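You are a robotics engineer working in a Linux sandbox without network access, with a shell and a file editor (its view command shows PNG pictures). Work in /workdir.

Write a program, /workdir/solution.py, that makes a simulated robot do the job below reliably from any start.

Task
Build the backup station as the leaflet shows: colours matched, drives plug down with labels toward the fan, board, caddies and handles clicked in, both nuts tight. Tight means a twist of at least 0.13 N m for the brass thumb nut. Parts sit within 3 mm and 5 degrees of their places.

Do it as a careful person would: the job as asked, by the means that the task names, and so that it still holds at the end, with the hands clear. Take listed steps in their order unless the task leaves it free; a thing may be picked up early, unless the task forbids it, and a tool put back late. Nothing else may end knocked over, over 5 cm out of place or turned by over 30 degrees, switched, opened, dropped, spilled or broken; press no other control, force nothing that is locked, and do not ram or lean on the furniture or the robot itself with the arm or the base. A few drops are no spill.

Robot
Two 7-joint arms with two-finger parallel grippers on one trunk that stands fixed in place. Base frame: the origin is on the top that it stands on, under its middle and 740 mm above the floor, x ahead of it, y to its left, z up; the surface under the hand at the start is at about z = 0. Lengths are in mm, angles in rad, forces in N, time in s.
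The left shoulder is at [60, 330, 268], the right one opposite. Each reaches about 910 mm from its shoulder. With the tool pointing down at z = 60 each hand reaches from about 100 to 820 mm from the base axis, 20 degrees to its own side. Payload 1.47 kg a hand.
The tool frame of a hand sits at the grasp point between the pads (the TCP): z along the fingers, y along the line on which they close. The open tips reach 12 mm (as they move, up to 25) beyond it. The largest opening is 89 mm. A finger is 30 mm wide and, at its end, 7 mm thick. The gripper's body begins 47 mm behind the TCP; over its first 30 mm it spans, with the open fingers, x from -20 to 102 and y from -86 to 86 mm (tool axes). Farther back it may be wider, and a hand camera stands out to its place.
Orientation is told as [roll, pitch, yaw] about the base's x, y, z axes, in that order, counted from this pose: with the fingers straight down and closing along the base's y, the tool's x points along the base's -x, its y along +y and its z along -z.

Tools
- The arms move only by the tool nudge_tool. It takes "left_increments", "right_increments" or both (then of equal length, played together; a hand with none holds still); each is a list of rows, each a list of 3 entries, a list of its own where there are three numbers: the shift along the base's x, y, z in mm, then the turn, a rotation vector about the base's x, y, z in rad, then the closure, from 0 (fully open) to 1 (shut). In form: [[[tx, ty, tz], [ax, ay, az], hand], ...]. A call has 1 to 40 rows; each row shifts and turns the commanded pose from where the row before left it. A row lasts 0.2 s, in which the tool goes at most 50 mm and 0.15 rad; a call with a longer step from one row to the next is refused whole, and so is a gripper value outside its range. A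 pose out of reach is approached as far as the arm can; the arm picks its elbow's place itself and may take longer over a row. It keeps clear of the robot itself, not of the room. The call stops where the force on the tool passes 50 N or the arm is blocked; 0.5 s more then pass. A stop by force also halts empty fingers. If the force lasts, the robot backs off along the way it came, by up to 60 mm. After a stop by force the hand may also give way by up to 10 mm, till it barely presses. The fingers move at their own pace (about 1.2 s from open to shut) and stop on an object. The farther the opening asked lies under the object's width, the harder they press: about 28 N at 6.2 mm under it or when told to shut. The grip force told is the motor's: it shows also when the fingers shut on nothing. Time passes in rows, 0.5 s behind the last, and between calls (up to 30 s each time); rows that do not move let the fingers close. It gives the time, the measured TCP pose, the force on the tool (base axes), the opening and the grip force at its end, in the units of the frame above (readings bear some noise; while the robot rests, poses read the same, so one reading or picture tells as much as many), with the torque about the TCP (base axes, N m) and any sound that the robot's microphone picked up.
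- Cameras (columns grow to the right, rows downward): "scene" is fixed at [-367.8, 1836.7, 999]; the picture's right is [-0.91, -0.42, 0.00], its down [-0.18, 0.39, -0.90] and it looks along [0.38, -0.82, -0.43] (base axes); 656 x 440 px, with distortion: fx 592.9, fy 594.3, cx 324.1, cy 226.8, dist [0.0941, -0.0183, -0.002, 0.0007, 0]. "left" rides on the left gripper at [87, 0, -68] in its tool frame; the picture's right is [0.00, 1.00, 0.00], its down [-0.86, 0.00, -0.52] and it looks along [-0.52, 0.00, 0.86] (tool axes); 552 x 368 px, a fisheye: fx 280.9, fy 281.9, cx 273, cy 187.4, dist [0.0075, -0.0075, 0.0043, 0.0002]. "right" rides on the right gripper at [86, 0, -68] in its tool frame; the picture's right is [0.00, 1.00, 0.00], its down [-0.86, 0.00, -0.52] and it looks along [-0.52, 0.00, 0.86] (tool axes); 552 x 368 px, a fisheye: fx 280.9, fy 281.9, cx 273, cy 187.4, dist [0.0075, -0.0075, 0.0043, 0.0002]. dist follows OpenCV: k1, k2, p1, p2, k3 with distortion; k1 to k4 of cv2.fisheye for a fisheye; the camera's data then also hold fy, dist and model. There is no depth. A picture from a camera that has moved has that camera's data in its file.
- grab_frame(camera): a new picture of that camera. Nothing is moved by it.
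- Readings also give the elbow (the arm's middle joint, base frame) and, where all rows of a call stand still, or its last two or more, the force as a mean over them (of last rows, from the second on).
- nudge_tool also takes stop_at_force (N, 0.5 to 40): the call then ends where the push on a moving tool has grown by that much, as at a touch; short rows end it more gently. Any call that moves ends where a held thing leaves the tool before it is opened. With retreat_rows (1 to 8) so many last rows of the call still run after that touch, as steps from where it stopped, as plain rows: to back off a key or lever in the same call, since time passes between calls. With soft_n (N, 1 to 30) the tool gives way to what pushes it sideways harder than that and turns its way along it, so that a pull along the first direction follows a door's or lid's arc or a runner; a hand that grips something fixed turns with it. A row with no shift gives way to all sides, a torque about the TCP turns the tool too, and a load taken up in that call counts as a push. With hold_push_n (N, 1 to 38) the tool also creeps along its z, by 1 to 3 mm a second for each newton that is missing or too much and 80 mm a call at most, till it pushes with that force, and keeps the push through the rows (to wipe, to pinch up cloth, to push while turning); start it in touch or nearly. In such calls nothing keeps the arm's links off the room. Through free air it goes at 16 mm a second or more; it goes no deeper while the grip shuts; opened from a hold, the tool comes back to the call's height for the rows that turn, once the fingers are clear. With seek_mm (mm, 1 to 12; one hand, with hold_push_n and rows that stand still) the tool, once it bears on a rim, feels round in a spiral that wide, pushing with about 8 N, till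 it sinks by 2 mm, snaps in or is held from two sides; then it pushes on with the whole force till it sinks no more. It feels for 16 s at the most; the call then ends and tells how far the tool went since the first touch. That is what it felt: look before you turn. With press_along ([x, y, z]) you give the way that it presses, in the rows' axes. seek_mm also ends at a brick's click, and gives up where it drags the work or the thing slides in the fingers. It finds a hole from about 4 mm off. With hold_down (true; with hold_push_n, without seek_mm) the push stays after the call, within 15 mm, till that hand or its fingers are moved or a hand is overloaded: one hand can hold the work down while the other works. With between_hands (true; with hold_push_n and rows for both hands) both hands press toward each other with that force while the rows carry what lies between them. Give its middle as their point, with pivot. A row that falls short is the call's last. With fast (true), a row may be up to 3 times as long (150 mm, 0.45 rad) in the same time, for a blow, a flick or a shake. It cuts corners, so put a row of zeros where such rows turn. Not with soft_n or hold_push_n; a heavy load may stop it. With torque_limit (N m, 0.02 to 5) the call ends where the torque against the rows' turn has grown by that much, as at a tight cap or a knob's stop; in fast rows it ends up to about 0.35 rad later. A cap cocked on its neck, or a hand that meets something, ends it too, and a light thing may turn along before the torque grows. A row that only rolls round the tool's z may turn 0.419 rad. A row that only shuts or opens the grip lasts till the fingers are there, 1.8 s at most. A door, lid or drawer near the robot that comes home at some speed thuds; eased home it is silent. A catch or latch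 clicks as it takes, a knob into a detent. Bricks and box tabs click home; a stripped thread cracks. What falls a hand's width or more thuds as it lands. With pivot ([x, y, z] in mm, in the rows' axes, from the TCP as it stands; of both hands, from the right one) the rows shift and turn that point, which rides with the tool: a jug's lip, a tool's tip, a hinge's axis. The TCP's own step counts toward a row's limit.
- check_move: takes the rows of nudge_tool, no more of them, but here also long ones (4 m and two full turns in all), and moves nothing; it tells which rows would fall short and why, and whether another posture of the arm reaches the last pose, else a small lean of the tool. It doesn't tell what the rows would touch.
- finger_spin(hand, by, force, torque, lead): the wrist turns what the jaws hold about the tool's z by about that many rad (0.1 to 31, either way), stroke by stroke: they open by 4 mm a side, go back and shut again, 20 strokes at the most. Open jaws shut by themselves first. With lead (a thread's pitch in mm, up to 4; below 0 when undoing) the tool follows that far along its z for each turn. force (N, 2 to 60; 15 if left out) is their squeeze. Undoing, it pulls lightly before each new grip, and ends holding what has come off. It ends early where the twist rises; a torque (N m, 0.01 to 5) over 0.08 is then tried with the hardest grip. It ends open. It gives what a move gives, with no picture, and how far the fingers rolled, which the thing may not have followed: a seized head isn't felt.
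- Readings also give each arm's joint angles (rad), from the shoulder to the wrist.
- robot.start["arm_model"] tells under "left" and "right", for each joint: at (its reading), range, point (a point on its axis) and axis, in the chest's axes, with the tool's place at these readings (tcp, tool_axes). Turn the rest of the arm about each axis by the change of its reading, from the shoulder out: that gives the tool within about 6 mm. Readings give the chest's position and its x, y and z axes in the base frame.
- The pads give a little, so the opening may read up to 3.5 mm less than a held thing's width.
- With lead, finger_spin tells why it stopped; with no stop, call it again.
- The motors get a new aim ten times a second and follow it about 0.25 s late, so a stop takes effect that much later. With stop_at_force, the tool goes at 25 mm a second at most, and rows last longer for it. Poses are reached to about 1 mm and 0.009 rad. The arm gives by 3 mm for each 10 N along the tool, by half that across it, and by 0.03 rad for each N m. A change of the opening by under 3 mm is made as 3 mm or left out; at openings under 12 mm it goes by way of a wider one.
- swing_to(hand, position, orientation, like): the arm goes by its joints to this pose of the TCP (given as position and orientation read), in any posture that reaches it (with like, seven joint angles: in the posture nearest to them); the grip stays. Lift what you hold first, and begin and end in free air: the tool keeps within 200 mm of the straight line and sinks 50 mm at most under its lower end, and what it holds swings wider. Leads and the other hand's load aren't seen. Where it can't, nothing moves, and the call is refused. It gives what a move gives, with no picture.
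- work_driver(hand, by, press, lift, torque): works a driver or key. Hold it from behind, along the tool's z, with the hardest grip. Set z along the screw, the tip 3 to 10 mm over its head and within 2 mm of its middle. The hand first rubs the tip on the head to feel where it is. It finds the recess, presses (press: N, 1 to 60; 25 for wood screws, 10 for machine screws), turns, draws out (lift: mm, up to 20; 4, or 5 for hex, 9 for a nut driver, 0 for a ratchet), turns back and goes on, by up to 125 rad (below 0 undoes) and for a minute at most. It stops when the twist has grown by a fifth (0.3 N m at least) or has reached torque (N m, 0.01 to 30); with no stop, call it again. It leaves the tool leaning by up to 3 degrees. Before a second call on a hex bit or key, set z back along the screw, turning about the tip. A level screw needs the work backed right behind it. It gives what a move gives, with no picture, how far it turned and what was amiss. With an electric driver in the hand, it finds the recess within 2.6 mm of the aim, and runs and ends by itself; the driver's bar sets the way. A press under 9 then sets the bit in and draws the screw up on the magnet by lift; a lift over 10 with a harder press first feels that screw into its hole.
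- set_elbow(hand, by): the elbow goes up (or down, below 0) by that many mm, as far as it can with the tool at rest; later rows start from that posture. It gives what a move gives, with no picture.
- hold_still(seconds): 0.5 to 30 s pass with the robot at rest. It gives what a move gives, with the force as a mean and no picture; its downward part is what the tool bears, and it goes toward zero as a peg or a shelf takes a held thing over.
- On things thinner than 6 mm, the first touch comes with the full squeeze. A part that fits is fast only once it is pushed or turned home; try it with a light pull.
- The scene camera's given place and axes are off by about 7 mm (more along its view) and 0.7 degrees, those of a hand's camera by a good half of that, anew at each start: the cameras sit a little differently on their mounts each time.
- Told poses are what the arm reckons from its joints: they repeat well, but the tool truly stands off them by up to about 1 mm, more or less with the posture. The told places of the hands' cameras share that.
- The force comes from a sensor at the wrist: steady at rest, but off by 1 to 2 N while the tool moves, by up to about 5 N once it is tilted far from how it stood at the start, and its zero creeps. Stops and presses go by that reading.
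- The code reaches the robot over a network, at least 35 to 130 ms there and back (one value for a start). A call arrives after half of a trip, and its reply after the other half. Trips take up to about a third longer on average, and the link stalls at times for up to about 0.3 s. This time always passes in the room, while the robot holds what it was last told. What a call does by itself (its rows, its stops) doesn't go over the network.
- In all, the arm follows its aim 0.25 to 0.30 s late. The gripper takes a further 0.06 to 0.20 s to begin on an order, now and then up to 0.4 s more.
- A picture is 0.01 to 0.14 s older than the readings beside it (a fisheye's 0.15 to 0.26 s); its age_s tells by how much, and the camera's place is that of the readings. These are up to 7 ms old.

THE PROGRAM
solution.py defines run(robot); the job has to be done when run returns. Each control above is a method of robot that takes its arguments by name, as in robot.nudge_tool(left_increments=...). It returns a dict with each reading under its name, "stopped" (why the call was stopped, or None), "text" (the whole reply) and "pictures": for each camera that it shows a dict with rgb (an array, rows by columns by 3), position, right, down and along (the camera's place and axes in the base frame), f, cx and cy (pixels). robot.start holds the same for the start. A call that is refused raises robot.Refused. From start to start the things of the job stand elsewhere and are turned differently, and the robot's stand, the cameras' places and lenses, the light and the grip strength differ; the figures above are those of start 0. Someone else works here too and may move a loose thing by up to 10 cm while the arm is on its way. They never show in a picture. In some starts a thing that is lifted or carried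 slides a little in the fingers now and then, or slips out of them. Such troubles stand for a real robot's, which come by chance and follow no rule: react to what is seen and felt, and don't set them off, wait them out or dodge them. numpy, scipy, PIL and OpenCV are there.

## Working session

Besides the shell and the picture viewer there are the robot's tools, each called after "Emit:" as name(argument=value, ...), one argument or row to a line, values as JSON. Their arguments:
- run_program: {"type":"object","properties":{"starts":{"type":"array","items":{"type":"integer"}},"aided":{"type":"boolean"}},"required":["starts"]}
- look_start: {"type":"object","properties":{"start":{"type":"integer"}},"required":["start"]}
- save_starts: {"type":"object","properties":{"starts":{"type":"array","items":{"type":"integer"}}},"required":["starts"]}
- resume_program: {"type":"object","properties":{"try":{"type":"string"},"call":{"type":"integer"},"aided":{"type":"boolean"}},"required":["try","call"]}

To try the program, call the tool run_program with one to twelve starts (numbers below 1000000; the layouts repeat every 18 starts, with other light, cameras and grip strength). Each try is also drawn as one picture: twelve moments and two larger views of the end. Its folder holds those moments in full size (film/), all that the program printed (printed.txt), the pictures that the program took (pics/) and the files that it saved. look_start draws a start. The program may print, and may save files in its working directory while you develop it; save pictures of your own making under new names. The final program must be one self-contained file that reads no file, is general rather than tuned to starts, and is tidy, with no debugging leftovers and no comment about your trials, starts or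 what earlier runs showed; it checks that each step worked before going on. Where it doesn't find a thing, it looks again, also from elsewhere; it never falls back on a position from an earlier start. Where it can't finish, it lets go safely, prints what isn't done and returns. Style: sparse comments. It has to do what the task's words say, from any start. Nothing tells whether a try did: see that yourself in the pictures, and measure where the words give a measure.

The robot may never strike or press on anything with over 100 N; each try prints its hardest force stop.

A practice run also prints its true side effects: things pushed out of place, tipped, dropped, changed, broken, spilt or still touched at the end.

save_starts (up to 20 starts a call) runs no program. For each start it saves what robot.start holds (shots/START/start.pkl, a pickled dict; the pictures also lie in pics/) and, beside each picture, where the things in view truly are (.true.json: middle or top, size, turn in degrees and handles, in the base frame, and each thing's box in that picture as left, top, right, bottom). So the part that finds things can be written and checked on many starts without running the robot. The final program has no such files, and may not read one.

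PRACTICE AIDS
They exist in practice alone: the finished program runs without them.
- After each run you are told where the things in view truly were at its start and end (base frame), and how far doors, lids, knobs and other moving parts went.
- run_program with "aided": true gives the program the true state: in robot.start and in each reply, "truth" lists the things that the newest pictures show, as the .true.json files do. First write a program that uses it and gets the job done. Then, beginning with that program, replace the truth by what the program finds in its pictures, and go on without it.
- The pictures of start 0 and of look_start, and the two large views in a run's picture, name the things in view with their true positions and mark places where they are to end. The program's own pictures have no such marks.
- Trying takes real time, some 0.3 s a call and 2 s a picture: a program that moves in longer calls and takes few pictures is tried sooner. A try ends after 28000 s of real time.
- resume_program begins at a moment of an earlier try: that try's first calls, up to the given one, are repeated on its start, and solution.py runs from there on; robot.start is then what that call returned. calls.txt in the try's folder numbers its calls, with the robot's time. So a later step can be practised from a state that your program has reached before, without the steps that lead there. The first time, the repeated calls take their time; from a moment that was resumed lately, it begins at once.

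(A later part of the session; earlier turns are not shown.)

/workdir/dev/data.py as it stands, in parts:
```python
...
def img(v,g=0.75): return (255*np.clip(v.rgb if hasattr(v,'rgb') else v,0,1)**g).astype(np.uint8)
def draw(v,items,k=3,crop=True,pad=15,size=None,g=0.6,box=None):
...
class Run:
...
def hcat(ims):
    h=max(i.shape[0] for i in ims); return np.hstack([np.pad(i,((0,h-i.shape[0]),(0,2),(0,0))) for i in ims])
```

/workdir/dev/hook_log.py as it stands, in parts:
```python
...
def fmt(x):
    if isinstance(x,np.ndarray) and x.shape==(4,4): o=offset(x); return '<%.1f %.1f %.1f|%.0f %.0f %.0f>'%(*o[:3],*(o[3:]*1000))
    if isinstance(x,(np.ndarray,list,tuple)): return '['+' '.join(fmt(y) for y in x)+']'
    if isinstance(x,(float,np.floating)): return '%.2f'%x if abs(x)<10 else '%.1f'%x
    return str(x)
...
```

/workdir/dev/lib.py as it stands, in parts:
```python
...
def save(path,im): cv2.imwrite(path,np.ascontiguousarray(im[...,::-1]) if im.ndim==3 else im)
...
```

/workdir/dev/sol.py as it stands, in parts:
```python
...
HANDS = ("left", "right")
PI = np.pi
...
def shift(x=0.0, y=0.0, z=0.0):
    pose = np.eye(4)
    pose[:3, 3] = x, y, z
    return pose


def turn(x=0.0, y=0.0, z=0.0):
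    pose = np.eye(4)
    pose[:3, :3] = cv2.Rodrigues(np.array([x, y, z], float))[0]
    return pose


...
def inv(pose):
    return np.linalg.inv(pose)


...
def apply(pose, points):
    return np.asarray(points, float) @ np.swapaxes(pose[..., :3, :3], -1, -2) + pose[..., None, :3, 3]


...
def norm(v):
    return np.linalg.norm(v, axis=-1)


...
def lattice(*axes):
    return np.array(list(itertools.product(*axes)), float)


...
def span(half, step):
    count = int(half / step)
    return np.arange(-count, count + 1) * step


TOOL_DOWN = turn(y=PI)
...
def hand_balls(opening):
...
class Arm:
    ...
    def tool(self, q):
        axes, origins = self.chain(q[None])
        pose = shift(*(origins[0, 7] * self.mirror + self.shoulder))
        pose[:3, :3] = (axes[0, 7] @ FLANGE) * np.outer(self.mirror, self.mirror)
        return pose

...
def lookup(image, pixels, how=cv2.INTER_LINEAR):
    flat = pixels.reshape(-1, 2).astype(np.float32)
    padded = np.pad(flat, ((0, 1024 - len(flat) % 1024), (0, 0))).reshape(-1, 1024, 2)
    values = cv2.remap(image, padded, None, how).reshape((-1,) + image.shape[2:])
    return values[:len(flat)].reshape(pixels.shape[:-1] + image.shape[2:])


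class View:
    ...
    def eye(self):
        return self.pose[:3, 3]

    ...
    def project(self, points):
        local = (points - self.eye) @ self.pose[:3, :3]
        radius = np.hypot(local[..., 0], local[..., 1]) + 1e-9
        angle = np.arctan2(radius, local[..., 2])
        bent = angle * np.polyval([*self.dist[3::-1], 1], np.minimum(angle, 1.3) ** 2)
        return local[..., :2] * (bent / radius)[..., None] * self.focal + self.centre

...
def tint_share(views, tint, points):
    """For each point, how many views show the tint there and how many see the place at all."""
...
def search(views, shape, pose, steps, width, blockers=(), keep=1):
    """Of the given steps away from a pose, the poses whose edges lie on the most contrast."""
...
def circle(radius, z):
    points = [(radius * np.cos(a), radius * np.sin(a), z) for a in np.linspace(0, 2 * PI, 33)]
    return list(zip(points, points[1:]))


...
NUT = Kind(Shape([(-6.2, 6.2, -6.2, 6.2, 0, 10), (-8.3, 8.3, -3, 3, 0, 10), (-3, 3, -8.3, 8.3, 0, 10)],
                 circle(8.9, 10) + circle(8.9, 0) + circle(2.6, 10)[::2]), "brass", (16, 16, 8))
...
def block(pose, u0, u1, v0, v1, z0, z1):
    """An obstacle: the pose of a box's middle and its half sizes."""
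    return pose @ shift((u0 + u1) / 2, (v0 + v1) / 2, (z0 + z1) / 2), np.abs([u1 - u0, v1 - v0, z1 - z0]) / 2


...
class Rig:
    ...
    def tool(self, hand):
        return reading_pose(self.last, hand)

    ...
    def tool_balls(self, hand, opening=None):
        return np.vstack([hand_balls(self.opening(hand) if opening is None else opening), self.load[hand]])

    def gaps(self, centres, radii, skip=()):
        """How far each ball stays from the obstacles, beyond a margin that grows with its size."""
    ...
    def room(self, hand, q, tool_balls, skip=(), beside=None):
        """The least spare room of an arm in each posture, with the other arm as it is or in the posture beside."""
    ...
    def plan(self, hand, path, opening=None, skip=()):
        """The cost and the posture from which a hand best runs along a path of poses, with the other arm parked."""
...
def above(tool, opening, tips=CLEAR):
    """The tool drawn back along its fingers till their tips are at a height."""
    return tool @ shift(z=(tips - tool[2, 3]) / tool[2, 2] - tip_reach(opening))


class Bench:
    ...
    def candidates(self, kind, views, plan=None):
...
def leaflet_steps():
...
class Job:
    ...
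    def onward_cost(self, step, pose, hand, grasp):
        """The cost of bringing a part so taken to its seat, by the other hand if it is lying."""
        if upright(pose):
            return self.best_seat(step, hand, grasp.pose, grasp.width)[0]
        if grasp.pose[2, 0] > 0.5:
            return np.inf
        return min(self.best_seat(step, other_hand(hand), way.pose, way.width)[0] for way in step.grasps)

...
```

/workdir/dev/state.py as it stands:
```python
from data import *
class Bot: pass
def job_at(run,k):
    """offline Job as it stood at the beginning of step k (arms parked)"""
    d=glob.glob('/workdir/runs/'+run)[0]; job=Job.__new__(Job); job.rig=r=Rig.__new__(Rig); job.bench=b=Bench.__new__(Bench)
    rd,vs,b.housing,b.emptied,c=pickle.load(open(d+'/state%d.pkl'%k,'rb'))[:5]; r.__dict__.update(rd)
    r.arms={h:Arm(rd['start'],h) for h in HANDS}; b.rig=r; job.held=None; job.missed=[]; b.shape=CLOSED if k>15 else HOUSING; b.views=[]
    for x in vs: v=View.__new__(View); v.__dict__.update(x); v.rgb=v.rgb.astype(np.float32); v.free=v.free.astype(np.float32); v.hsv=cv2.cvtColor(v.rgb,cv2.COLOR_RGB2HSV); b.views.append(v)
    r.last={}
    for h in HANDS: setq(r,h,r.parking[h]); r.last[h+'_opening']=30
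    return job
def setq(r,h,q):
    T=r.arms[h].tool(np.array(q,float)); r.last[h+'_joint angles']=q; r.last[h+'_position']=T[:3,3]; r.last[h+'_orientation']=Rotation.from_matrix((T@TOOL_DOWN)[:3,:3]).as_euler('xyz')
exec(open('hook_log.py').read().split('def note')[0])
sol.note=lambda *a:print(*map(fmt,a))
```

View /workdir/start0/pics/000_scene.png

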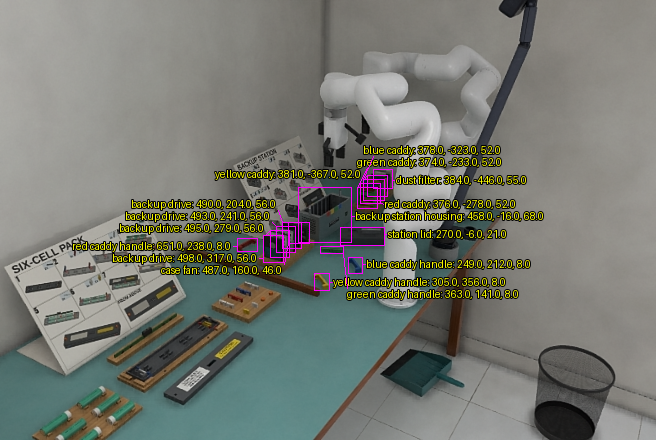

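```bash
cd /workdir/dev; nproc; free -g | head -2; df -h /workdir | tail -1; ls ../runs/020_start75; ./st 020_start75 'nut' 220 | tail -32
```

```text
2
               total        used        free      shared  buff/cache   available
Mem:               3           0           3           0           0           3
/dev/vda        252G  8.3G   73G  11% /
calls.txt
film
film.png
log.txt
pics
printed.txt
solution.py
state0.pkl
state1.pkl
state10.pkl
state11.pkl
state12.pkl
state13.pkl
state14.pkl
state15.pkl
state16.pkl
state2.pkl
state3.pkl
state4.pkl
state5.pkl
state6.pkl
state7.pkl
state8.pkl
state9.pkl
views.pkl
c772 p108 == nut at the board end
c772 p108 candidates [[0.75 [709.9 -146.9]] [0.7 [348.0 -183.2]] [0.32 [122.4 199.2]] [0.29 [173.3 239.5]] [0.25 [399.3 577.6]]]
c772 p108 choice 13.6 [right False 0.0]
c773 p108 no way right [-0.06 -0.84 0.11 2.33 0.08 1.65 0.03] [0.42 0.77 -0.57 1.22 0.77 1.33 1.34] [0.67 -0.02 -0.07 2.24 -0.0 0.93 0.89]
c773 p108 TROUBLE the right arm has no free way
c778 p110 candidates [[0.75 [709.9 -146.9]] [0.7 [348.0 -183.2]] [0.32 [122.4 199.2]] [0.29 [173.3 239.5]] [0.25 [399.3 577.6]]]
c778 p110 choice 13.6 [right False 0.0]
c779 p110 no way right [-0.06 -0.84 0.11 2.33 0.08 1.65 0.03] [0.42 0.77 -0.57 1.22 0.77 1.33 1.34] [0.67 -0.02 -0.07 2.24 -0.0 0.93 0.89]
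c779 p110 TROUBLE the right arm has no free way
c784 p112 candidates [[0.75 [709.9 -146.9]] [0.7 [348.0 -183.2]] [0.32 [122.4 199.2]] [0.29 [173.3 239.5]] [0.25 [399.3 577.6]]]
c784 p112 choice 13.6 [right False 0.0]
c785 p112 no way right [-0.06 -0.84 0.11 2.33 0.08 1.65 0.03] [0.42 0.77 -0.57 1.22 0.77 1.33 1.34] [0.67 -0.02 -0.07 2.24 -0.0 0.93 0.89]
c785 p112 TROUBLE the right arm has no free way
c790 p114 candidates [[0.75 [709.9 -146.9]] [0.7 [348.0 -183.2]] [0.32 [122.4 199.2]] [0.29 [173.3 239.5]] [0.25 [399.3 577.6]]]
c790 p114 choice 13.6 [right False 0.0]
c791 p114 no way right [-0.06 -0.84 0.11 2.33 0.08 1.65 0.03] [0.42 0.77 -0.57 1.22 0.77 1.33 1.34] [0.67 -0.02 -0.07 2.24 -0.0 0.93 0.89]
c791 p114 TROUBLE the right arm has no free way
c796 p116 candidates [[0.75 [709.9 -146.9]] [0.7 [348.0 -183.2]] [0.32 [122.4 199.2]] [0.29 [173.3 239.5]] [0.25 [399.3 577.6]]]
c796 p116 choice 13.6 [right False 0.0]
c797 p116 no way right [-0.06 -0.84 0.11 2.33 0.08 1.65 0.03] [0.42 0.77 -0.57 1.22 0.77 1.33 1.34] [0.67 -0.02 -0.07 2.24 -0.0 0.93 0.89]
c797 p116 TROUBLE the right arm has no free way
c802 p118 candidates [[0.75 [709.9 -146.9]] [0.7 [348.0 -183.2]] [0.32 [122.4 199.2]] [0.29 [173.3 239.5]] [0.25 [399.3 577.6]]]
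c802 p118 choice 13.6 [right False 0.0]
c803 p118 no way right [-0.06 -0.84 0.11 2.33 0.08 1.65 0.03] [0.42 0.77 -0.57 1.22 0.77 1.33 1.34] [0.67 -0.02 -0.07 2.24 -0.0 0.93 0.89]
c803 p118 FAILED tion.py", line 1331, in approach
```

```bash
cd /workdir/dev; cat > t.py <<'E'
from state import *
j=job_at('020_start75',16); r=j.rig
a=np.array([-0.06,-0.84,0.11,2.33,0.08,1.65,0.03]); b=np.array([0.42,0.77,-0.57,1.22,0.77,1.33,1.34]); setq(r,'right',a); setq(r,'left',[0.67,-0.02,-0.07,2.24,-0.0,0.93,0.89])
print({k:(fmt(p),h) for k,(p,h) in r.obstacles.items() if 'rack' not in k})
print(fmt(r.arms['right'].tool(b)))
for t in np.linspace(0,1,11):
    q=(a+(b-a)*t)[None]
    print(round(t,1),r.room('right',q,r.tool_balls('right')).round(), {k:int(r.room('right',q,r.tool_balls('right'),[x for x in [*r.obstacles,*HANDS] if x!=k])[0]) for k in ['leaflet','things','side wall','front wall','left'] if k in r.obstacles or k=='left'})
R=Run('020_start75'); 
print(len(j.bench.views)); 
ims=[]
for v in j.bench.views:
    p=v.project(np.array([709.9,-146.9,5])); 
    if lookup(v.free,p[None])[0]>0.5:
        im=img(v); cv2.circle(im,tuple(p.astype(int)),12,(255,0,255),1); ims.append(im)
save('/tmp/a.png',hcat(ims[:2]))
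E
./py t.py
```

```text
{'table': ('<0.0 0.0 -251.0|0 0 0>', array([2000., 2000.,  249.])), 'things': ('<525.0 -50.0 62.5|0 0 0>', array([ 375. , 1050. ,   62.5])), 'mast': ('<-102.5 0.0 600.0|0 0 0>', array([147.5,  45. , 600. ])), 'side wall': ('<105.3 -775.2 950.0|0 0 -1436>', array([ 300., 2000., 1050.])), 'front wall': ('<1072.1 134.7 950.0|0 0 125>', array([ 300., 2000., 1050.])), 'housing': ('<424.8 80.6 50.0|0 0 -1287>', array([112.,  45.,  50.])), 'stud -1': ('<395.8 179.9 117.5|0 0 -1287>', array([ 4. ,  4. , 17.5])), 'stud 1': ('<453.9 -18.8 117.5|0 0 -1287>', array([ 4. ,  4. , 17.5])), 'leaflet': ('<702.1 113.7 57.2|-31 523 116>', array([ 87., 221., 214.]))}
<709.7 -209.1 173.7|-2017 2037 367>
0.0 [31.] {'leaflet': 410, 'things': 76, 'side wall': 31, 'front wall': 410, 'left': 247}
0.1 [13.] {'leaflet': 398, 'things': 78, 'side wall': 12, 'front wall': 374, 'left': 237}
0.2 [-2.] {'leaflet': 372, 'things': 80, 'side wall': -1, 'front wall': 333, 'left': 237}
0.3 [-13.] {'leaflet': 342, 'things': 82, 'side wall': -12, 'front wall': 293, 'left': 236}
0.4 [-22.] {'leaflet': 298, 'things': 84, 'side wall': -21, 'front wall': 254, 'left': 245}
0.5 [-25.] {'leaflet': 251, 'things': 86, 'side wall': -24, 'front wall': 218, 'left': 251}
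0.6 [-22.] {'leaflet': 206, 'things': 88, 'side wall': -22, 'front wall': 185, 'left': 263}
0.7 [-19.] {'leaflet': 161, 'things': 90, 'side wall': -18, 'front wall': 143, 'left': 270}
0.8 [-12.] {'leaflet': 120, 'things': 92, 'side wall': -11, 'front wall': 104, 'left': 278}
0.9 [3.] {'leaflet': 92, 'things': 64, 'side wall': 2, 'front wall': 68, 'left': 248}
1.0 [21.] {'leaflet': 76, 'things': 21, 'side wall': 25, 'front wall': 38, 'left': 219}
9
```

View /tmp/a.png

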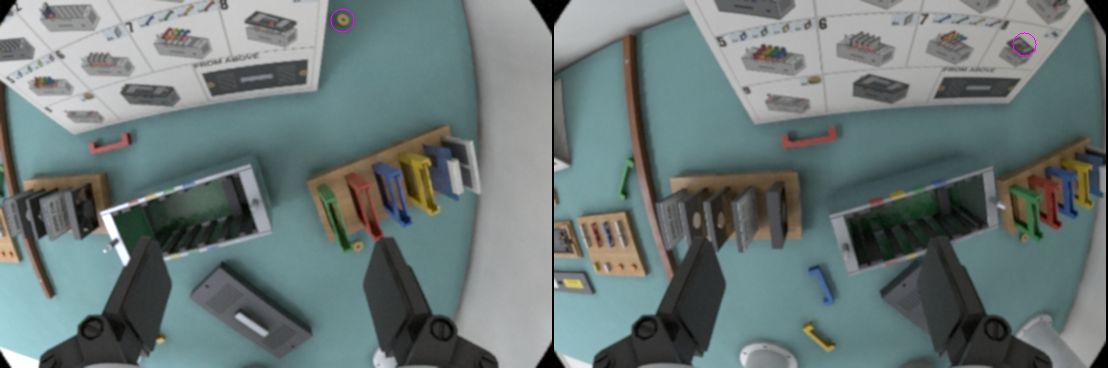

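```bash
cd /workdir/dev; echo 76; ./st 020_start76 'nut at the board' 200 | sed -n 1,45p | grep -v 'trim\|in hand\|close'; echo 77; ./st 020_start77 'board' 200 | head -24; echo 86;  ./st 020_start86 'green caddy' 200 | head -20
```

```text
76
c2252 p138 == nut at the board end
c2252 p138 candidates [[0.76 [209.5 7.61]] [0.64 [210.5 -130.1]] [0.4 [247.1 317.2]] [0.36 [245.2 379.5]] [0.26 [464.4 475.8]]]
c2252 p138 choice 0.89 [left True 0.0]
c2263 p140 taken 2741.0 18.0 <0.0 0.0 0.0|-0 2 -0>
c2267 p141 housing 0.47 <-0.1 0.4 -1.1|0 -1 -2>
c2270 p142 housing 0.45 <-0.2 -0.2 -0.9|0 -1 1>
c2275 p142 touch <0.3 -0.3 5.7|0 8 -0>
c2276 p142 ! nudge_tool {'stopped': ' it sank and bears again, or is held from two sides', 'the left tool went since the first touch': [-0.1, 0.3, -0.1]}
c2276 p142 seek <0.3 -0.4 5.6|10 14 -12> [0.07 -0.63 4.69]
c2277 p142 centred <0.3 -0.4 5.7|10 14 -12> [0.6 -0.9 -1.8]
c2278 p142 rolled <0.4 0.0 5.5|20 -3 1475> [0.8 -0.6 -2.7] [0.1 0.21 0.43 2.02 -0.1 0.92 -2.1]
c2279 p142 pulled <0.4 0.0 5.5|18 -6 1473> [-2.2 1.1 -2.9]
c2281 p142 ! finger_spin {'fingers rolled': 16.93, 'strokes': 6}
c2281 p142 spin <0.1 -0.4 3.5|-2 16 236> [0.04 0.54 0.47] 
c2282 p142 ! finger_spin {'fingers rolled': 15.78, 'strokes': 6}
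c2282 p142 spin <0.2 -0.2 4.4|2 26 220> [0.14 0.22 0.66] 
c2283 p142 ! finger_spin {'stopped': 'the twist at the wrist rose to the torque asked for', 'fingers rolled': 0.75, 'strokes': 2}
c2283 p142 spin <0.0 -0.0 3.9|-41 16 -2808> [-0.21 0.35 0.34] the twist at the wrist rose to the torque asked for
c2287 p143 TROUBLE it did not come tight on the lid
c2292 p145 candidates [[0.77 [209.6 7.61]] [0.65 [210.6 -130.2]] [0.39 [247.1 317.3]] [0.37 [245.3 379.5]] [0.26 [464.5 475.8]]]
c2292 p145 choice 0.88 [left True 0.0]
c2300 p147 candidates [[0.67 [210.4 -129.9]] [0.27 [334.2 -202.8]]]
c2300 p147 choice 0.86 [left True 0.0]
c2313 p149 missed 0.0
c2314 p149 TROUBLE the fingers missed it
c2320 p151 candidates [[0.77 [209.6 7.61]] [0.65 [210.6 -130.2]] [0.39 [247.1 317.3]] [0.37 [245.3 379.5]] [0.26 [464.5 475.8]]]
c2320 p151 choice 0.84 [left True 0.0]
c2328 p153 candidates [[0.67 [147.6 -96.2]]]
c2328 p153 choice 2.13 [left True 0.0]
c2342 p155 taken 2988.4 17.6 <0.8 0.0 -0.4|0 -9 0>
c2347 p156 housing 0.59 <-1.0 -0.6 -0.8|-0 1 -1>
c2350 p157 housing 0.61 <0.5 0.1 -0.6|-0 0 1>
c2355 p157 touch <-0.2 0.5 10.8|-4 1 -1>
77
c49 p15 == board
c49 p15 candidates [[0.55 [419.0 -436.6]]]
c49 p15 choice 0.9 [right True 0.0]
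c55 p17 front [-0.07 0.22]
c55 p17 choice 0.7 [right True 0.0]
c59 p18 close right - 0.66 0.64 <419.8 -437.0 5.9|0 0 -1720>
c65 p18 taken 93.3 10.1 <0.4 0.0 -0.6|0 4 0>
c67 p18 ! nudge_tool {'stopped': ' the held thing left the tool'}
c67 p18 TROUBLE stopped in row 6 (right hand): the held thing left the tool; the commanded pose is now the measured one
c68 p18 lost 98.6 0.0 <420.0 -436.7 130.0|4 0 -1717>
c72 p20 candidates [[0.55 [419.0 -436.6]]]
c72 p20 choice 0.21 [right True 0.0]
c78 p22 front [0.21 0.22]
c78 p22 choice 0.45 [right True 0.0]
c82 p23 close right - 0.26 0.0 <429.2 -423.4 6.0|-0 0 1056>
c85 p24 candidates [[0.38 [429.7 -475.6]]]
c85 p24 choice 0.75 [right True 0.0]
c88 p25 TROUBLE its faces cannot be seen
c93 p27 candidates [[0.55 [419.0 -436.6]]]
c93 p27 choice 0.28 [right True 0.0]
c99 p29 front [0.2 0.22]
c99 p29 choice 0.45 [right True 0.0]
c103 p30 close right - 0.22 0.0 <422.9 -423.6 6.0|-0 -0 1126>
c106 p31 candidates [[0.39 [430.4 -475.9]]]
86
c231 p36 == green caddy
c231 p36 candidates [[0.48 [391.1 -206.2]] [0.21 [422.1 -223.8]]]
c231 p36 choice inf None
c279 p50 candidates [[0.46 [391.7 -206.5]]]
c279 p50 choice inf None
c315 p62 candidates [[0.4 [390.8 -206.4]] [0.21 [421.0 -237.6]]]
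c315 p62 choice inf None
c315 p62 TROUBLE it was not found within reach
c320 p64 candidates [[0.4 [390.8 -206.4]] [0.21 [421.0 -237.6]]]
c320 p64 choice inf None
c365 p78 candidates [[0.48 [391.6 -206.3]]]
c365 p78 choice inf None
c401 p90 candidates [[0.41 [391.5 -206.7]]]
c401 p90 choice inf None
c401 p90 TROUBLE it was not found within reach
c406 p92 candidates [[0.41 [391.5 -206.7]]]
c406 p92 choice inf None
c451 p106 candidates [[0.5 [391.8 -206.3]]]
c451 p106 choice inf None
c487 p118 candidates [[0.4 [391.6 -206.8]]]
```

```bash
cd /workdir/dev; for r in ../runs/019* ../runs/020*; do echo $r; ./st $(basename $r) 'nut' 200 | grep -E 'touch <|pulled|spin|taken' | sed -E 's/^c[0-9]+ p[0-9]+ //; s/the twist at the wrist rose to the torque asked for/TQ/; s/\|[^>]*>//; s/<[-0-9.]+ [-0-9.]+ //; s/\[[-0-9.]+ [-0-9.]+ //; s/! finger_spin//; s/.fingers rolled.://; s/.stopped.: .TQ., //; s/.strokes.://' | tr '\n' ' ' | sed 's/taken/\n/g'; echo; done
```

```text
../runs/019_start36

 18.0 -0.4 
 18.0 -0.3 
../runs/019_start37

 16.8 0.3 touch 8.4 pulled 4.7 -3.9]  { 15.78,  6} spin 2.1 0.67]   { 15.78,  6} spin -0.5 0.6]   { 1.466,  3} spin -0.9 0.57] TQ 
 16.8 0.4 
 16.8 0.9 touch 4.8 pulled 4.1 -4.0]  { 19.373,  7} spin -0.7 -0.08]   { 13.71,  7} spin -1.1 0.16] TQ 
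../runs/019_start56

 17.6 0.0 
../runs/019_start57

../runs/019_start58

../runs/019_start61

 16.7 0.0 
 18.0 0.2 
 18.0 0.3 
 18.0 0.5 TROUBLE it cannot be 
 in a way that leads to its seat 
 17.7 -0.4 
 17.7 -0.0 
 17.7 -0.5 
 18.0 -0.2 
../runs/019_start65

 17.6 -0.3 touch 8.6 pulled 4.9 -3.5]  { 16.46,  6} spin 3.0 0.18]   { 15.78,  6} spin 0.4 0.27]   { 0.925,  2} spin 0.3 0.34] TQ 
 16.8 -0.1 touch 5.1 pulled 4.3 -5.0]  { 16.232,  6} spin 2.8 0.08]   { 15.78,  6} spin 0.1 0.16]   { 0.925,  2} spin -0.4 0.01] TQ 
../runs/019_start71

 16.8 0.4 touch 7.9 pulled 4.4 -2.5]  { 16.232,  6} spin 0.3 -0.14]   { 14.19,  7} spin -1.1 0.02]   { 1.39,  4} spin -1.2 0.06] TQ 
 18.0 -0.1 
../runs/020_start75

../runs/020_start76

 2741.0 18.0 0.0 touch 5.7 pulled 5.5 -2.9]  { 16.93,  6} spin 3.5 0.47]   { 15.78,  6} spin 4.4 0.66]   { 0.75,  2} spin 3.9 0.34] TQ 
 2988.4 17.6 -0.4 touch 10.8 pulled 12.8 0.3] touch 9.3 pulled 12.9 -0.6] touch 9.4 pulled 12.8 -0.1] touch 10.4 pulled 14.2 -0.4] touch 10.2 pulled 14.2 0.8] touch 10.1 pulled 14.4 -0.1] touch 11.0 pulled 14.3 -0.0] touch 11.0 pulled 15.1 0.2] touch 10.6 pulled 14.9 0.3] touch 11.0 pulled 14.8 0.3] touch 10.8 pulled 14.6 -0.3] touch 10.9 pulled 14.8 0.6] 
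../runs/020_start77

../runs/020_start78

 1255.5 17.3 -0.0 touch 5.8 pulled 5.0 -5.0]  { 19.373,  7} spin 1.9 0.13]   { 13.142,  8} spin 0.3 -0.02] TQ 
 1454.7 16.6 0.1 touch 5.3 pulled 3.3 -5.3]  { 16.581,  6} spin 1.4 0.05]   { 16.424,  8} spin -0.0 -0.08] TQ 
../runs/020_start80

 1216.6 17.5 -0.7 
 1237.6 18.0 0.1 touch 10.1 pulled 5.5 -5.2]  { 16.46,  6} spin 2.8 0.12]   { 14.591,  7} spin 0.1 -0.39]   { 1.414,  4} spin 0.1 -0.55] TQ 
 1457.9 17.5 -0.1 touch 4.9 pulled 4.3 -5.3]  { 16.581,  6} spin 2.3 0.18]   { 15.78,  6} spin 0.1 -0.08]   { 0.367,  2} spin -0.3 0.12] TQ 
../runs/020_start82

 1109.3 16.6 0.0 touch 6.2 pulled 5.3 -3.5]  { 19.548,  7} spin 2.6 0.09]   { 13.84,  7} spin 0.8 -0.16] TQ 
../runs/020_start84

 1775.5 16.8 0.3 
 1809.2 17.3 0.1 touch 5.3 pulled 5.1 -4.5]  { 16.057,  6} spin 2.1 0.31]   { 15.78,  6} spin -0.9 0.41]   { 1.466,  3} spin -0.7 0.58] TQ 
../runs/020_start85

 1084.2 18.0 0.2 touch 5.7 pulled 4.9 -5.5]  { 16.057,  6} spin 3.4 0.5]   { 15.78,  6} spin -0.2 0.78]   { 0.925,  2} spin -0.5 0.43] TQ 
 1278.5 17.6 0.1 touch 4.7 pulled 3.1 -5.2]  { 15.78,  6} spin -0.1 0.55]   { 11.798,  6} spin -1.1 -0.04]   { 3.91,  5} spin -1.1 0.06] TQ 
../runs/020_start86

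../runs/020_start87

 1128.2 17.6 -0.1 touch 8.8 pulled 4.8 -5.6]  { 15.78,  6} spin 2.5 -0.11]   { 15.78,  6} spin -0.2 -0.06]   { 1.1,  3} spin 0.0 -0.24] TQ 
 1325.2 16.8 -0.3 
 1438.3 16.4 0.4 touch 8.7 pulled 4.2 -6.5]  { 16.46,  6} spin 1.9 -0.06]   { 15.78,  6} spin -0.5 -0.14]   { 0.942,  2} spin -0.4 -0.03] TQ 
```

```bash
cd /workdir/dev; cat > t.py <<'E'
from state import *
R=Run('020_start77'); R2=Run('020_start76')
save('/tmp/a.png',np.vstack([hcat([img(R[18]),img(R[20])]),hcat([img(R2[142]),img(R2[143])])]))
E
./py t.py
```

```text
(no output)
```

View /tmp/a.png

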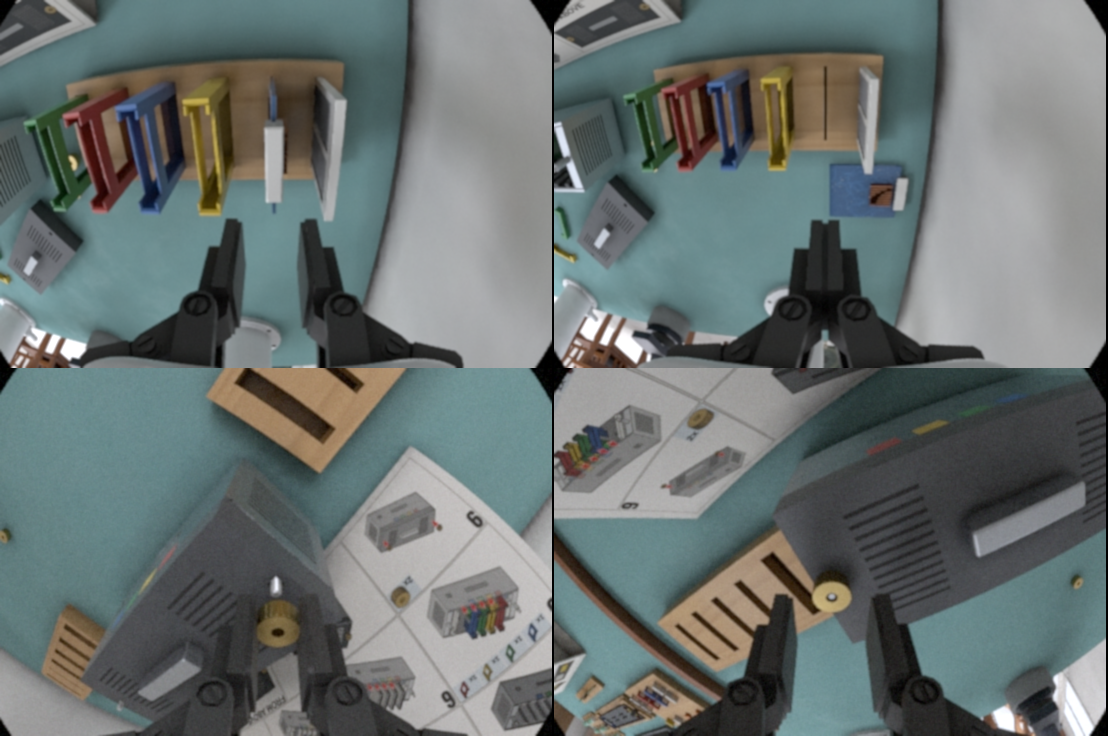

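```bash
cd /workdir/dev; for r in ../runs/01[2-9]* ../runs/02*; do [ -f $r/log.txt ] && awk -v r=$(basename $r) '/ == /{s=$5" "$6} / taken /{tk=$1; w=$5" "$6} /! .*left the tool/{print r, s, "taken",tk,w,"lost",$1,$5, $0~/thud/?"thud":""} / lost /{print "      ",$7,$8,$9}' $r/log.txt; done; echo; for r in ../runs/01[89]* ../runs/020*; do echo -n "$(basename $r):$(grep -c ' taken ' $r/log.txt) "; done
```

```text
018_start36 fan  taken 217 14.9 <-0.1 lost 219 nudge_tool 
       160.0 31.3|-0 -0
019_start36 nut at taken 1181 18.0 <0.2 lost 1183 nudge_tool 
       -167.2 96.9|-0 -0
019_start61 lid  taken 1133 13.9 <-0.6 lost 1134 nudge_tool 
       135.1 128.8|-1 -0
019_start61 nut at taken 1231 16.7 <0.1 lost 1236 swing_to thud
       172.2 285.6|181 -34
019_start61 nut at taken 1507 17.7 <0.3 lost 1508 nudge_tool 
       -0.1 107.5|2 1
019_start61 nut at taken 1544 18.0 <0.2 lost 1549 swing_to thud
020_start77 board  taken 93 93.3 10.1 lost 96 nudge_tool 
       <420.0 -436.7 130.0|4
020_start80 nut at taken 1217 1216.6 17.5 lost 1219 nudge_tool thud
       <296.4 -271.7 155.6|3
020_start84 nut at taken 1776 1775.5 16.8 lost 1777 nudge_tool 
       <441.4 -419.6 75.7|0
020_start86 fan  taken 213 212.8 15.2 lost 214 nudge_tool 
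       <427.8 152.3 31.4|-3

018_start36:6 018_start37:2 018_start38:4 018_start40:8 018_start43:10 018_start47:5 019_start36:23 019_start37:21 019_start56:20 019_start57:13 019_start58:13 019_start61:30 019_start65:23 019_start71:23 020_start75:21 020_start76:20 020_start77:1 020_start78:22 020_start80:23 020_start82:21 020_start84:23 020_start85:22 020_start86:5 020_start87:23 
```

```bash
cd /workdir/dev; cat > t.py <<'E'
import glob,re
for r in sorted(glob.glob('../runs/01[2-9]*')+glob.glob('../runs/02*')):
    try: L=open(r+'/log.txt').read().split('\n')
    except: continue
    out={}; 
    for l in L:
        if ' == ' in l: s=l.split('== ')[1]
        m=re.search(r'in hand ([\d.]+) <(.*)\|(.*)>',l)
        if m:
            p=list(map(float,m[2].split())); a=list(map(float,m[3].split()))
            if abs(p[2])>1.5 or abs(a[1])>25 or abs(p[0])>1.5: out[s]=(m[1],p,a)
            else: out.pop(s,None)
    if out: print(r[8:]); [print('    ',k,v) for k,v in out.items()]
E
./py t.py; grep -h -A12 -i 'side effect' ../runs/020_start80/printed.txt | head; ./st 020_start80 'nut at the b' | grep -A6 -m1 taken; sed -n '/1216/,+6p' ../runs/020_start80/calls.txt | cut -c1-250 | head -12
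```

```text
012_start20
     board ('0.58', [1.8, 0.1, 0.1], [8.0, 1.0, 3.0])
016_start27
     green handle ('0.95', [0.5, -0.2, -0.2], [-7.0, -26.0, 4.0])
     red handle ('0.88', [0.8, -0.2, -0.9], [-8.0, -28.0, 7.0])
018_start43
     blue caddy ('0.81', [-1.4, -0.4, 2.5], [3.0, 3.0, 11.0])
019_start36
     board ('0.66', [-0.6, -0.3, 3.4], [-5.0, -42.0, -4.0])
     blue handle ('0.85', [1.2, -0.3, 0.1], [-7.0, -27.0, -1.0])
     red handle ('0.85', [1.1, -0.1, -0.1], [-3.0, -34.0, -6.0])
019_start56
     blue handle ('0.96', [0.8, -0.1, -0.2], [-0.0, -40.0, 1.0])
019_start57
     blue handle ('0.92', [1.1, -0.2, -0.8], [-11.0, -26.0, 2.0])
019_start58
     drive in the blue caddy ('0.87', [-1.0, -0.0, 4.5], [-2.0, -17.0, -2.0])
019_start61
     drive in the yellow caddy ('0.78', [-0.7, 0.0, 5.9], [1.0, -12.0, 0.0])
019_start65
     red handle ('0.83', [1.1, -0.7, -0.9], [-10.0, -31.0, -5.0])
019_start71
     yellow handle ('0.97', [0.7, -0.1, -0.2], [7.0, -26.0, -2.0])
020_start75
     yellow handle ('0.90', [1.0, 0.1, -0.6], [16.0, -36.0, -3.0])
020_start76
     drive in the blue caddy ('0.81', [0.1, -0.4, 1.4], [-1.0, 35.0, 17.0])
     drive in the yellow caddy ('0.74', [0.4, 0.6, 0.7], [5.0, 39.0, -8.0])
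020_start78
     blue caddy ('0.81', [-0.5, -0.1, 2.8], [-3.0, -5.0, 1.0])
     green handle ('0.94', [0.6, -0.1, 0.5], [-12.0, -39.0, 3.0])
     yellow handle ('0.97', [0.1, -0.1, 0.5], [-8.0, -29.0, -0.0])
020_start80
     board ('0.63', [-0.4, -0.1, 5.4], [-1.0, -70.0, 3.0])
     fan ('0.79', [-0.6, -0.0, 3.4], [0.0, 3.0, 1.0])
     green caddy ('0.78', [-0.6, -0.3, 5.6], [0.0, 0.0, 6.0])
020_start84
     drive in the green caddy ('0.92', [-0.2, 0.1, 1.6], [-2.0, 7.0, -3.0])
     drive in the yellow caddy ('0.73', [0.3, -0.6, 7.2], [7.0, 34.0, -0.0])
     drive in the red caddy ('0.90', [0.1, -0.0, 1.6], [-1.0, 6.0, -3.0])
     blue handle ('0.95', [1.0, 0.2, -0.6], [10.0, -28.0, 2.0])
     lid ('0.88', [-1.7, -0.2, -0.1], [-3.0, 7.0, -3.0])
020_start85
     board ('0.66', [-0.1, -0.3, 5.4], [12.0, -48.0, 2.0])
     dust filter ('0.97', [-0.8, 0.1, 3.9], [2.0, -54.0, -4.0])
     yellow caddy ('0.78', [-0.5, -0.3, 3.6], [-2.0, 8.0, 4.0])
     drive in the yellow caddy ('0.83', [0.1, -0.0, 5.6], [3.0, -18.0, 1.0])
020_start86
     blue caddy ('0.82', [-1.6, -0.1, 4.2], [4.0, 22.0, 5.0])
020_start87
     drive in the blue caddy ('0.85', [-0.5, -0.2, 1.7], [2.0, -2.0, 3.0])
     drive in the yellow caddy ('0.95', [-0.4, -0.0, 4.0], [-0.0, 1.0, -1.0])
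     drive in the red caddy ('0.94', [-0.7, 0.0, 2.0], [-0.0, 1.0, -4.0])
     green handle ('0.83', [1.1, -0.2, -1.2], [-6.0, -33.0, -1.0])
c800 p112 taken 1216.6 17.5 <0.8 0.0 -0.7|0 -4 0>
c801 p112 ! nudge_tool {'stopped': ' the held thing left the tool', 'heard': 'thud'}
c801 p112 TROUBLE stopped in row 8 (right hand): the held thing left the tool; the commanded pose is now the measured one
c802 p112 lost 1221.1 0.0 <296.4 -271.7 155.6|3 -0 6>
c806 p114 candidates [[0.77 [296.8 -271.5]] [0.74 [199.2 -169.4]] [0.36 [333.6 153.5]] [0.32 [332.4 223.9]] [0.28 [379.0 496.1]]]
c806 p114 choice 0.97 [right True 0.0]
c810 p115 close right - 0.9 0.99 <297.9 -272.5 -0.0|-0 -0 0>
800 1216.6 s nudge_tool
801 1219.0 s nudge_tool
802 1221.1 s hold_still
803 1222.2 s hold_still
804 1222.3 s grab_frame
805 1223.5 s hold_still
806 1223.6 s grab_frame
```

```bash
cd /workdir/dev; cat >> state.py <<'E'
def why(r,tool,opening,skip=('table','things')):
    b=hand_balls(opening); c=apply(tool,b[:,:3]); o={}
    for k in r.obstacles:
        if k not in skip:
            g=r.gaps(c,b[:,3],[x for x in r.obstacles if x!=k])
            if g.min()<3: o[k]=(round(g.min(),1),b[g.argmin()].round())
    return o
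E
cat > t.py <<'E'
from state import *
j=job_at('020_start86',4); r=j.rig; s=leaflet_steps()[4]
p=j.bench.candidates(s.kind,j.bench.views)[0]; print(fmt(inv(j.bench.housing)@p))
for g in s.grasps+s.other_grasps: print(why(r,p@g.pose,g.opening),[ (r.plan(h,[above(p@g.pose,g.opening),p@g.pose],g.opening,['table'])[0], j.onward_cost(s,p,h,g)) for h in HANDS])
ims=[draw(min(j.bench.views,key=lambda v:norm(v.eye-p[:3,3])),[(s.kind.shape,p)],1,crop=False)]
j=job_at('020_start82',17); r=j.rig; s=leaflet_steps()[17]
p=j.bench.candidates(s.kind,j.bench.views)[0]; print(fmt(inv(j.bench.housing)@p))
for g in s.grasps: print(why(r,p@g.pose,g.opening))
ims.append(draw(max(j.bench.views,key=lambda v:tint_share([v],'brass',p[None,:3,3]+(0,0,8))[0][0]-norm(v.eye-p[:3,3])/1e3),[(s.kind.shape,p)],1,crop=False))
save('/tmp/a.png',hcat(ims))
E
./py t.py
```

```text
  candidates [[0.48 [391.1 -206.2]] [0.21 [422.1 -223.8]]]
<148.3 6.6 5.6|1 0 -2968>
{'stud 1': (np.float64(-8.4), array([  0.,  40., -35.,   9.]))} [(inf, np.float64(0.19003426126231587)), (inf, np.float64(0.2059115855196781))]
{'stud 1': (np.float64(-8.4), array([  0., -40., -35.,   9.]))} [(inf, np.float64(0.19003426126231585)), (inf, np.float64(0.2059115855196781))]
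{'stud 1': (np.float64(-6.5), array([  0.,  40., -35.,   9.]))} [(inf, np.float64(0.1896170097965121)), (inf, np.float64(0.20449635752631898))]
{'stud 1': (np.float64(-6.5), array([  0., -40., -35.,   9.]))} [(inf, np.float64(0.1896170097965121)), (inf, np.float64(0.20449635752631898))]
  candidates [[0.82 [332.9 -233.5]] [0.80 [519.5 -42.3]] [0.43 [246.9 371.1]] [0.43 [236.3 308.1]] [0.26 [233.0 344.6]]]
<11.0 75.7 -0.2|0 -0 1686>
{'housing': (np.float64(-19.7), array([ 93.,   0., -80.,  22.]))}
{'housing': (np.float64(-24.5), array([  0.,  58., -50.,   9.])), 'stud 1': (np.float64(-5.1), array([ 93.,   0., -80.,  22.]))}
{'housing': (np.float64(-33.0), array([  0.,  58., -50.,   9.]))}
{'housing': (np.float64(-17.2), array([  0.,  33., -64.,  23.])), 'leaflet': (np.float64(-9.7), array([ 93.,   0., -80.,  22.]))}
{'housing': (np.float64(-9.1), array([-38.,   0., -92.,  23.])), 'leaflet': (np.float64(-26.7), array([ 93.,   0., -80.,  22.]))}
{'housing': (np.float64(-24.5), array([  0., -58., -50.,   9.]))}
{'housing': (np.float64(-33.0), array([  0., -58., -50.,   9.]))}
{'housing': (np.float64(-19.7), array([ 93.,   0., -80.,  22.]))}
```

View /tmp/a.png

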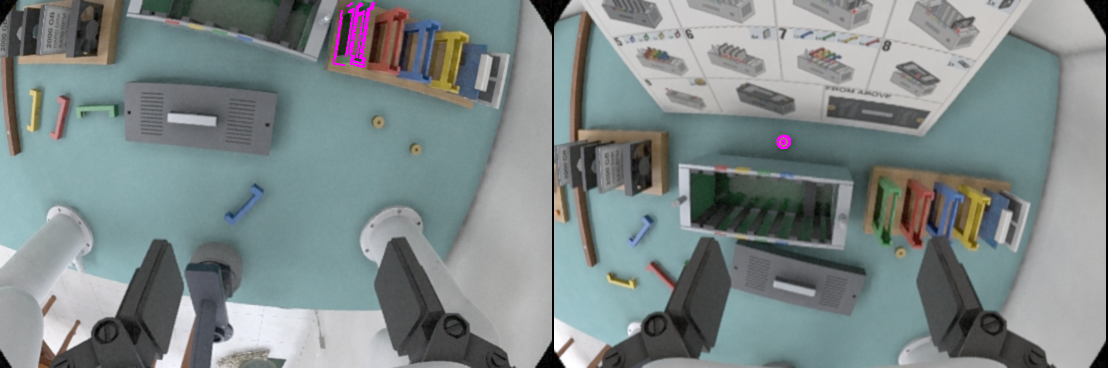

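```bash
cd /workdir/dev; cat > t.py <<'E'
from state import *
j=job_at('020_start82',17); r=j.rig; s=leaflet_steps()[17]; H=j.bench.housing
print(fmt(inv(H)@r.obstacles['leaflet'][0]@shift(-87,0,-114)))
p=H@shift(11,75.7,0)
for top in (100,126):
  r.obstacles['housing']=block(H,-112,112,-45,45,0,top)
  for roll in (0,0.1,0.2,0.3,0.4,0.5):
    best=[]
    for op in (26,):
      b=hand_balls(op); G=lattice(np.arange(24)*PI/12,span(1.1,0.1),(-roll,roll),(-8,0,8))
      T=np.array([p@shift(z=1.5+15*abs(np.sin(l))+20*abs(ro))@turn(z=y)@turn(y=l)@turn(x=ro)@shift(a,0,25)@TOOL_DOWN for y,l,ro,a in G])
      g=r.gaps(apply(T,b[:,:3]),b[:,3],('table','things')).min(1)
      k=g.argmax(); print(top,roll,g[k].round(1),G[k].round(2),(g>0).sum(),why(r,T[k],op))
E
./py t.py | sed 's/np.float64//g; s/array//g; s/  */ /g'; cat > t2.py <<'E'
from state import *
import glob
for d in sorted(glob.glob('../runs/01[89]*')+glob.glob('../runs/020*')):
    n=int(d.split('start')[1]); j=job_at(d[8:],0); sol.note=lambda *a:0; H=j.bench.housing
    L=inv(H)@j.rig.obstacles['leaflet'][0]@shift(-87,0,-114) if 'leaflet' in j.rig.obstacles else np.eye(4)
    print(n%18,n,'leaf',L[:2,3].round(),[(p[:2,3].round().tolist(),(inv(H)@p)[:2,3].round().tolist()) for p in j.bench.candidates(NUT,j.bench.views)])
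E
./py t2.py 2>&1 | sort -n
```

```text
<17.1 107.0 2.0|-411 410 1533>
100 0 3.0 [ 2.09 0.3 0. -8. ] 18 {'housing': ((3.0), ([ 0., 33., -64., 23.]))}
100 0.1 4.3 [1.05 0.3 0.1 0. ] 28 {}
100 0.2 4.4 [ 1.31 0.3 0.2 -8. ] 25 {}
100 0.3 2.9 [ 1.31 0.2 -0.3 -8. ] 18 {'housing': ((2.9), ([ 93., 0., -80., 22.]))}
100 0.4 4.9 [1.31 0.3 0.4 0. ] 10 {}
100 0.5 1.1 [ 1.83 0.4 -0.5 -8. ] 4 {'housing': ((1.1), ([ 0., 33., -64., 23.]))}
126 0 -3.1 [ 0.79 0.5 0. -8. ] 0 {'housing': ((-2.5), ([ 93., 0., -80., 22.])), 'leaflet': ((-3.1), ([-38., 0., -92., 23.]))}
126 0.1 -3.8 [ 0.79 0.6 0.1 -8. ] 0 {'housing': ((-1.0), ([ 0., -56., -48., 9.])), 'leaflet': ((-3.8), ([-38., 0., -92., 23.]))}
126 0.2 -2.6 [ 1.05 0.5 0.2 -8. ] 0 {'housing': ((-0.6), ([ 93., 0., -80., 22.])), 'leaflet': ((-2.6), ([-38., 0., -92., 23.]))}
126 0.3 -0.9 [ 1.05 0.5 0.3 -8. ] 0 {'housing': ((-0.9), ([ 93., 0., -80., 22.]))}
126 0.4 -2.1 [ 2.09 0.6 -0.4 -8. ] 0 {'housing': ((-2.1), ([ 0., 56., -48., 9.])), 'leaflet': ((-0.9), ([-38., 0., -92., 23.]))}
126 0.5 -3.5 [1.05 0.6 0.5 0. ] 0 {'housing': ((-3.5), ([ 93., 0., -80., 22.])), 'leaflet': ((-2.2), ([-38., 0., -92., 23.]))}
0 36 leaf [  7. 109.] [([271.0, -230.0], [239.0, -154.0]), ([349.0, -167.0], [165.0, -86.0])]
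0 36 leaf [  8. 109.] [([272.0, -230.0], [239.0, -154.0]), ([349.0, -167.0], [166.0, -87.0])]
1 37 leaf [19. 67.] [([193.0, 100.0], [-91.0, -290.0]), ([199.0, -329.0], [337.0, -275.0])]
1 37 leaf [20. 70.] [([190.0, 100.0], [-92.0, -290.0]), ([200.0, -330.0], [338.0, -272.0])]
2 38 leaf [-45. 104.] [([278.0, -340.0], [277.0, -64.0]), ([192.0, -346.0], [308.0, -145.0])]
2 56 leaf [-43. 104.] [([278.0, -339.0], [276.0, -65.0]), ([192.0, -346.0], [307.0, -146.0])]
3 57 leaf [ 20. 145.] [([710.0, -147.0], [299.0, 208.0]), ([349.0, -184.0], [231.0, -149.0])]
3 75 leaf [ 24. 144.] [([710.0, -147.0], [298.0, 208.0]), ([349.0, -184.0], [231.0, -148.0])]
4 40 leaf [-14.  85.] [([210.0, 8.0], [35.0, -271.0]), ([211.0, -130.0], [168.0, -239.0])]
4 58 leaf [-10.  87.] [([210.0, -130.0], [169.0, -238.0]), ([209.0, 8.0], [36.0, -271.0])]
4 76 leaf [-12.  85.] [([210.0, 8.0], [36.0, -271.0]), ([211.0, -130.0], [170.0, -239.0])]
5 77 leaf [ 39. 109.] [([380.0, -187.0], [164.0, -58.0]), ([417.0, -203.0], [175.0, -19.0])]
6 78 leaf [-76.  98.] [([347.0, -371.0], [417.0, -44.0]), ([341.0, -197.0], [244.0, -68.0])]
7 43 leaf [-9. 94.] [([209.0, -291.0], [202.0, -174.0]), ([504.0, -348.0], [247.0, 123.0])]
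7 61 leaf [-8. 94.] [([207.0, -292.0], [202.0, -176.0]), ([503.0, -349.0], [247.0, 121.0])]
8 80 leaf [  7. 128.] [([297.0, -272.0], [267.0, -149.0]), ([199.0, -169.0], [166.0, -249.0])]
10 82 leaf [ 17. 106.] [([333.0, -234.0], [222.0, -88.0]), ([519.0, -42.0], [11.0, 75.0])]
11 47 leaf [  5. 100.] [([326.0, -608.0], [292.0, -126.0]), ([319.0, -168.0], [-147.0, -105.0])]
11 65 leaf [  6. 102.] [([327.0, -608.0], [291.0, -127.0]), ([320.0, -169.0], [-147.0, -104.0])]
12 84 leaf [-24. 123.] [([441.0, -447.0], [445.0, -103.0]), ([262.0, -135.0], [98.0, -197.0])]
13 85 leaf [16. 93.] [([334.0, -571.0], [205.0, -228.0]), ([627.0, -627.0], [358.0, 28.0])]
14 86 leaf [-36.  75.] [([229.0, -340.0], [326.0, -107.0]), ([270.0, -268.0], [244.0, -90.0])]
15 87 leaf [-40. 111.] [([162.0, -185.0], [98.0, -195.0]), ([276.0, -227.0], [116.0, -74.0])]
17 71 leaf [-33. -96.] [([209.0, -684.0], [-310.0, 282.0]), ([338.0, -593.0], [-222.0, 151.0])]
```

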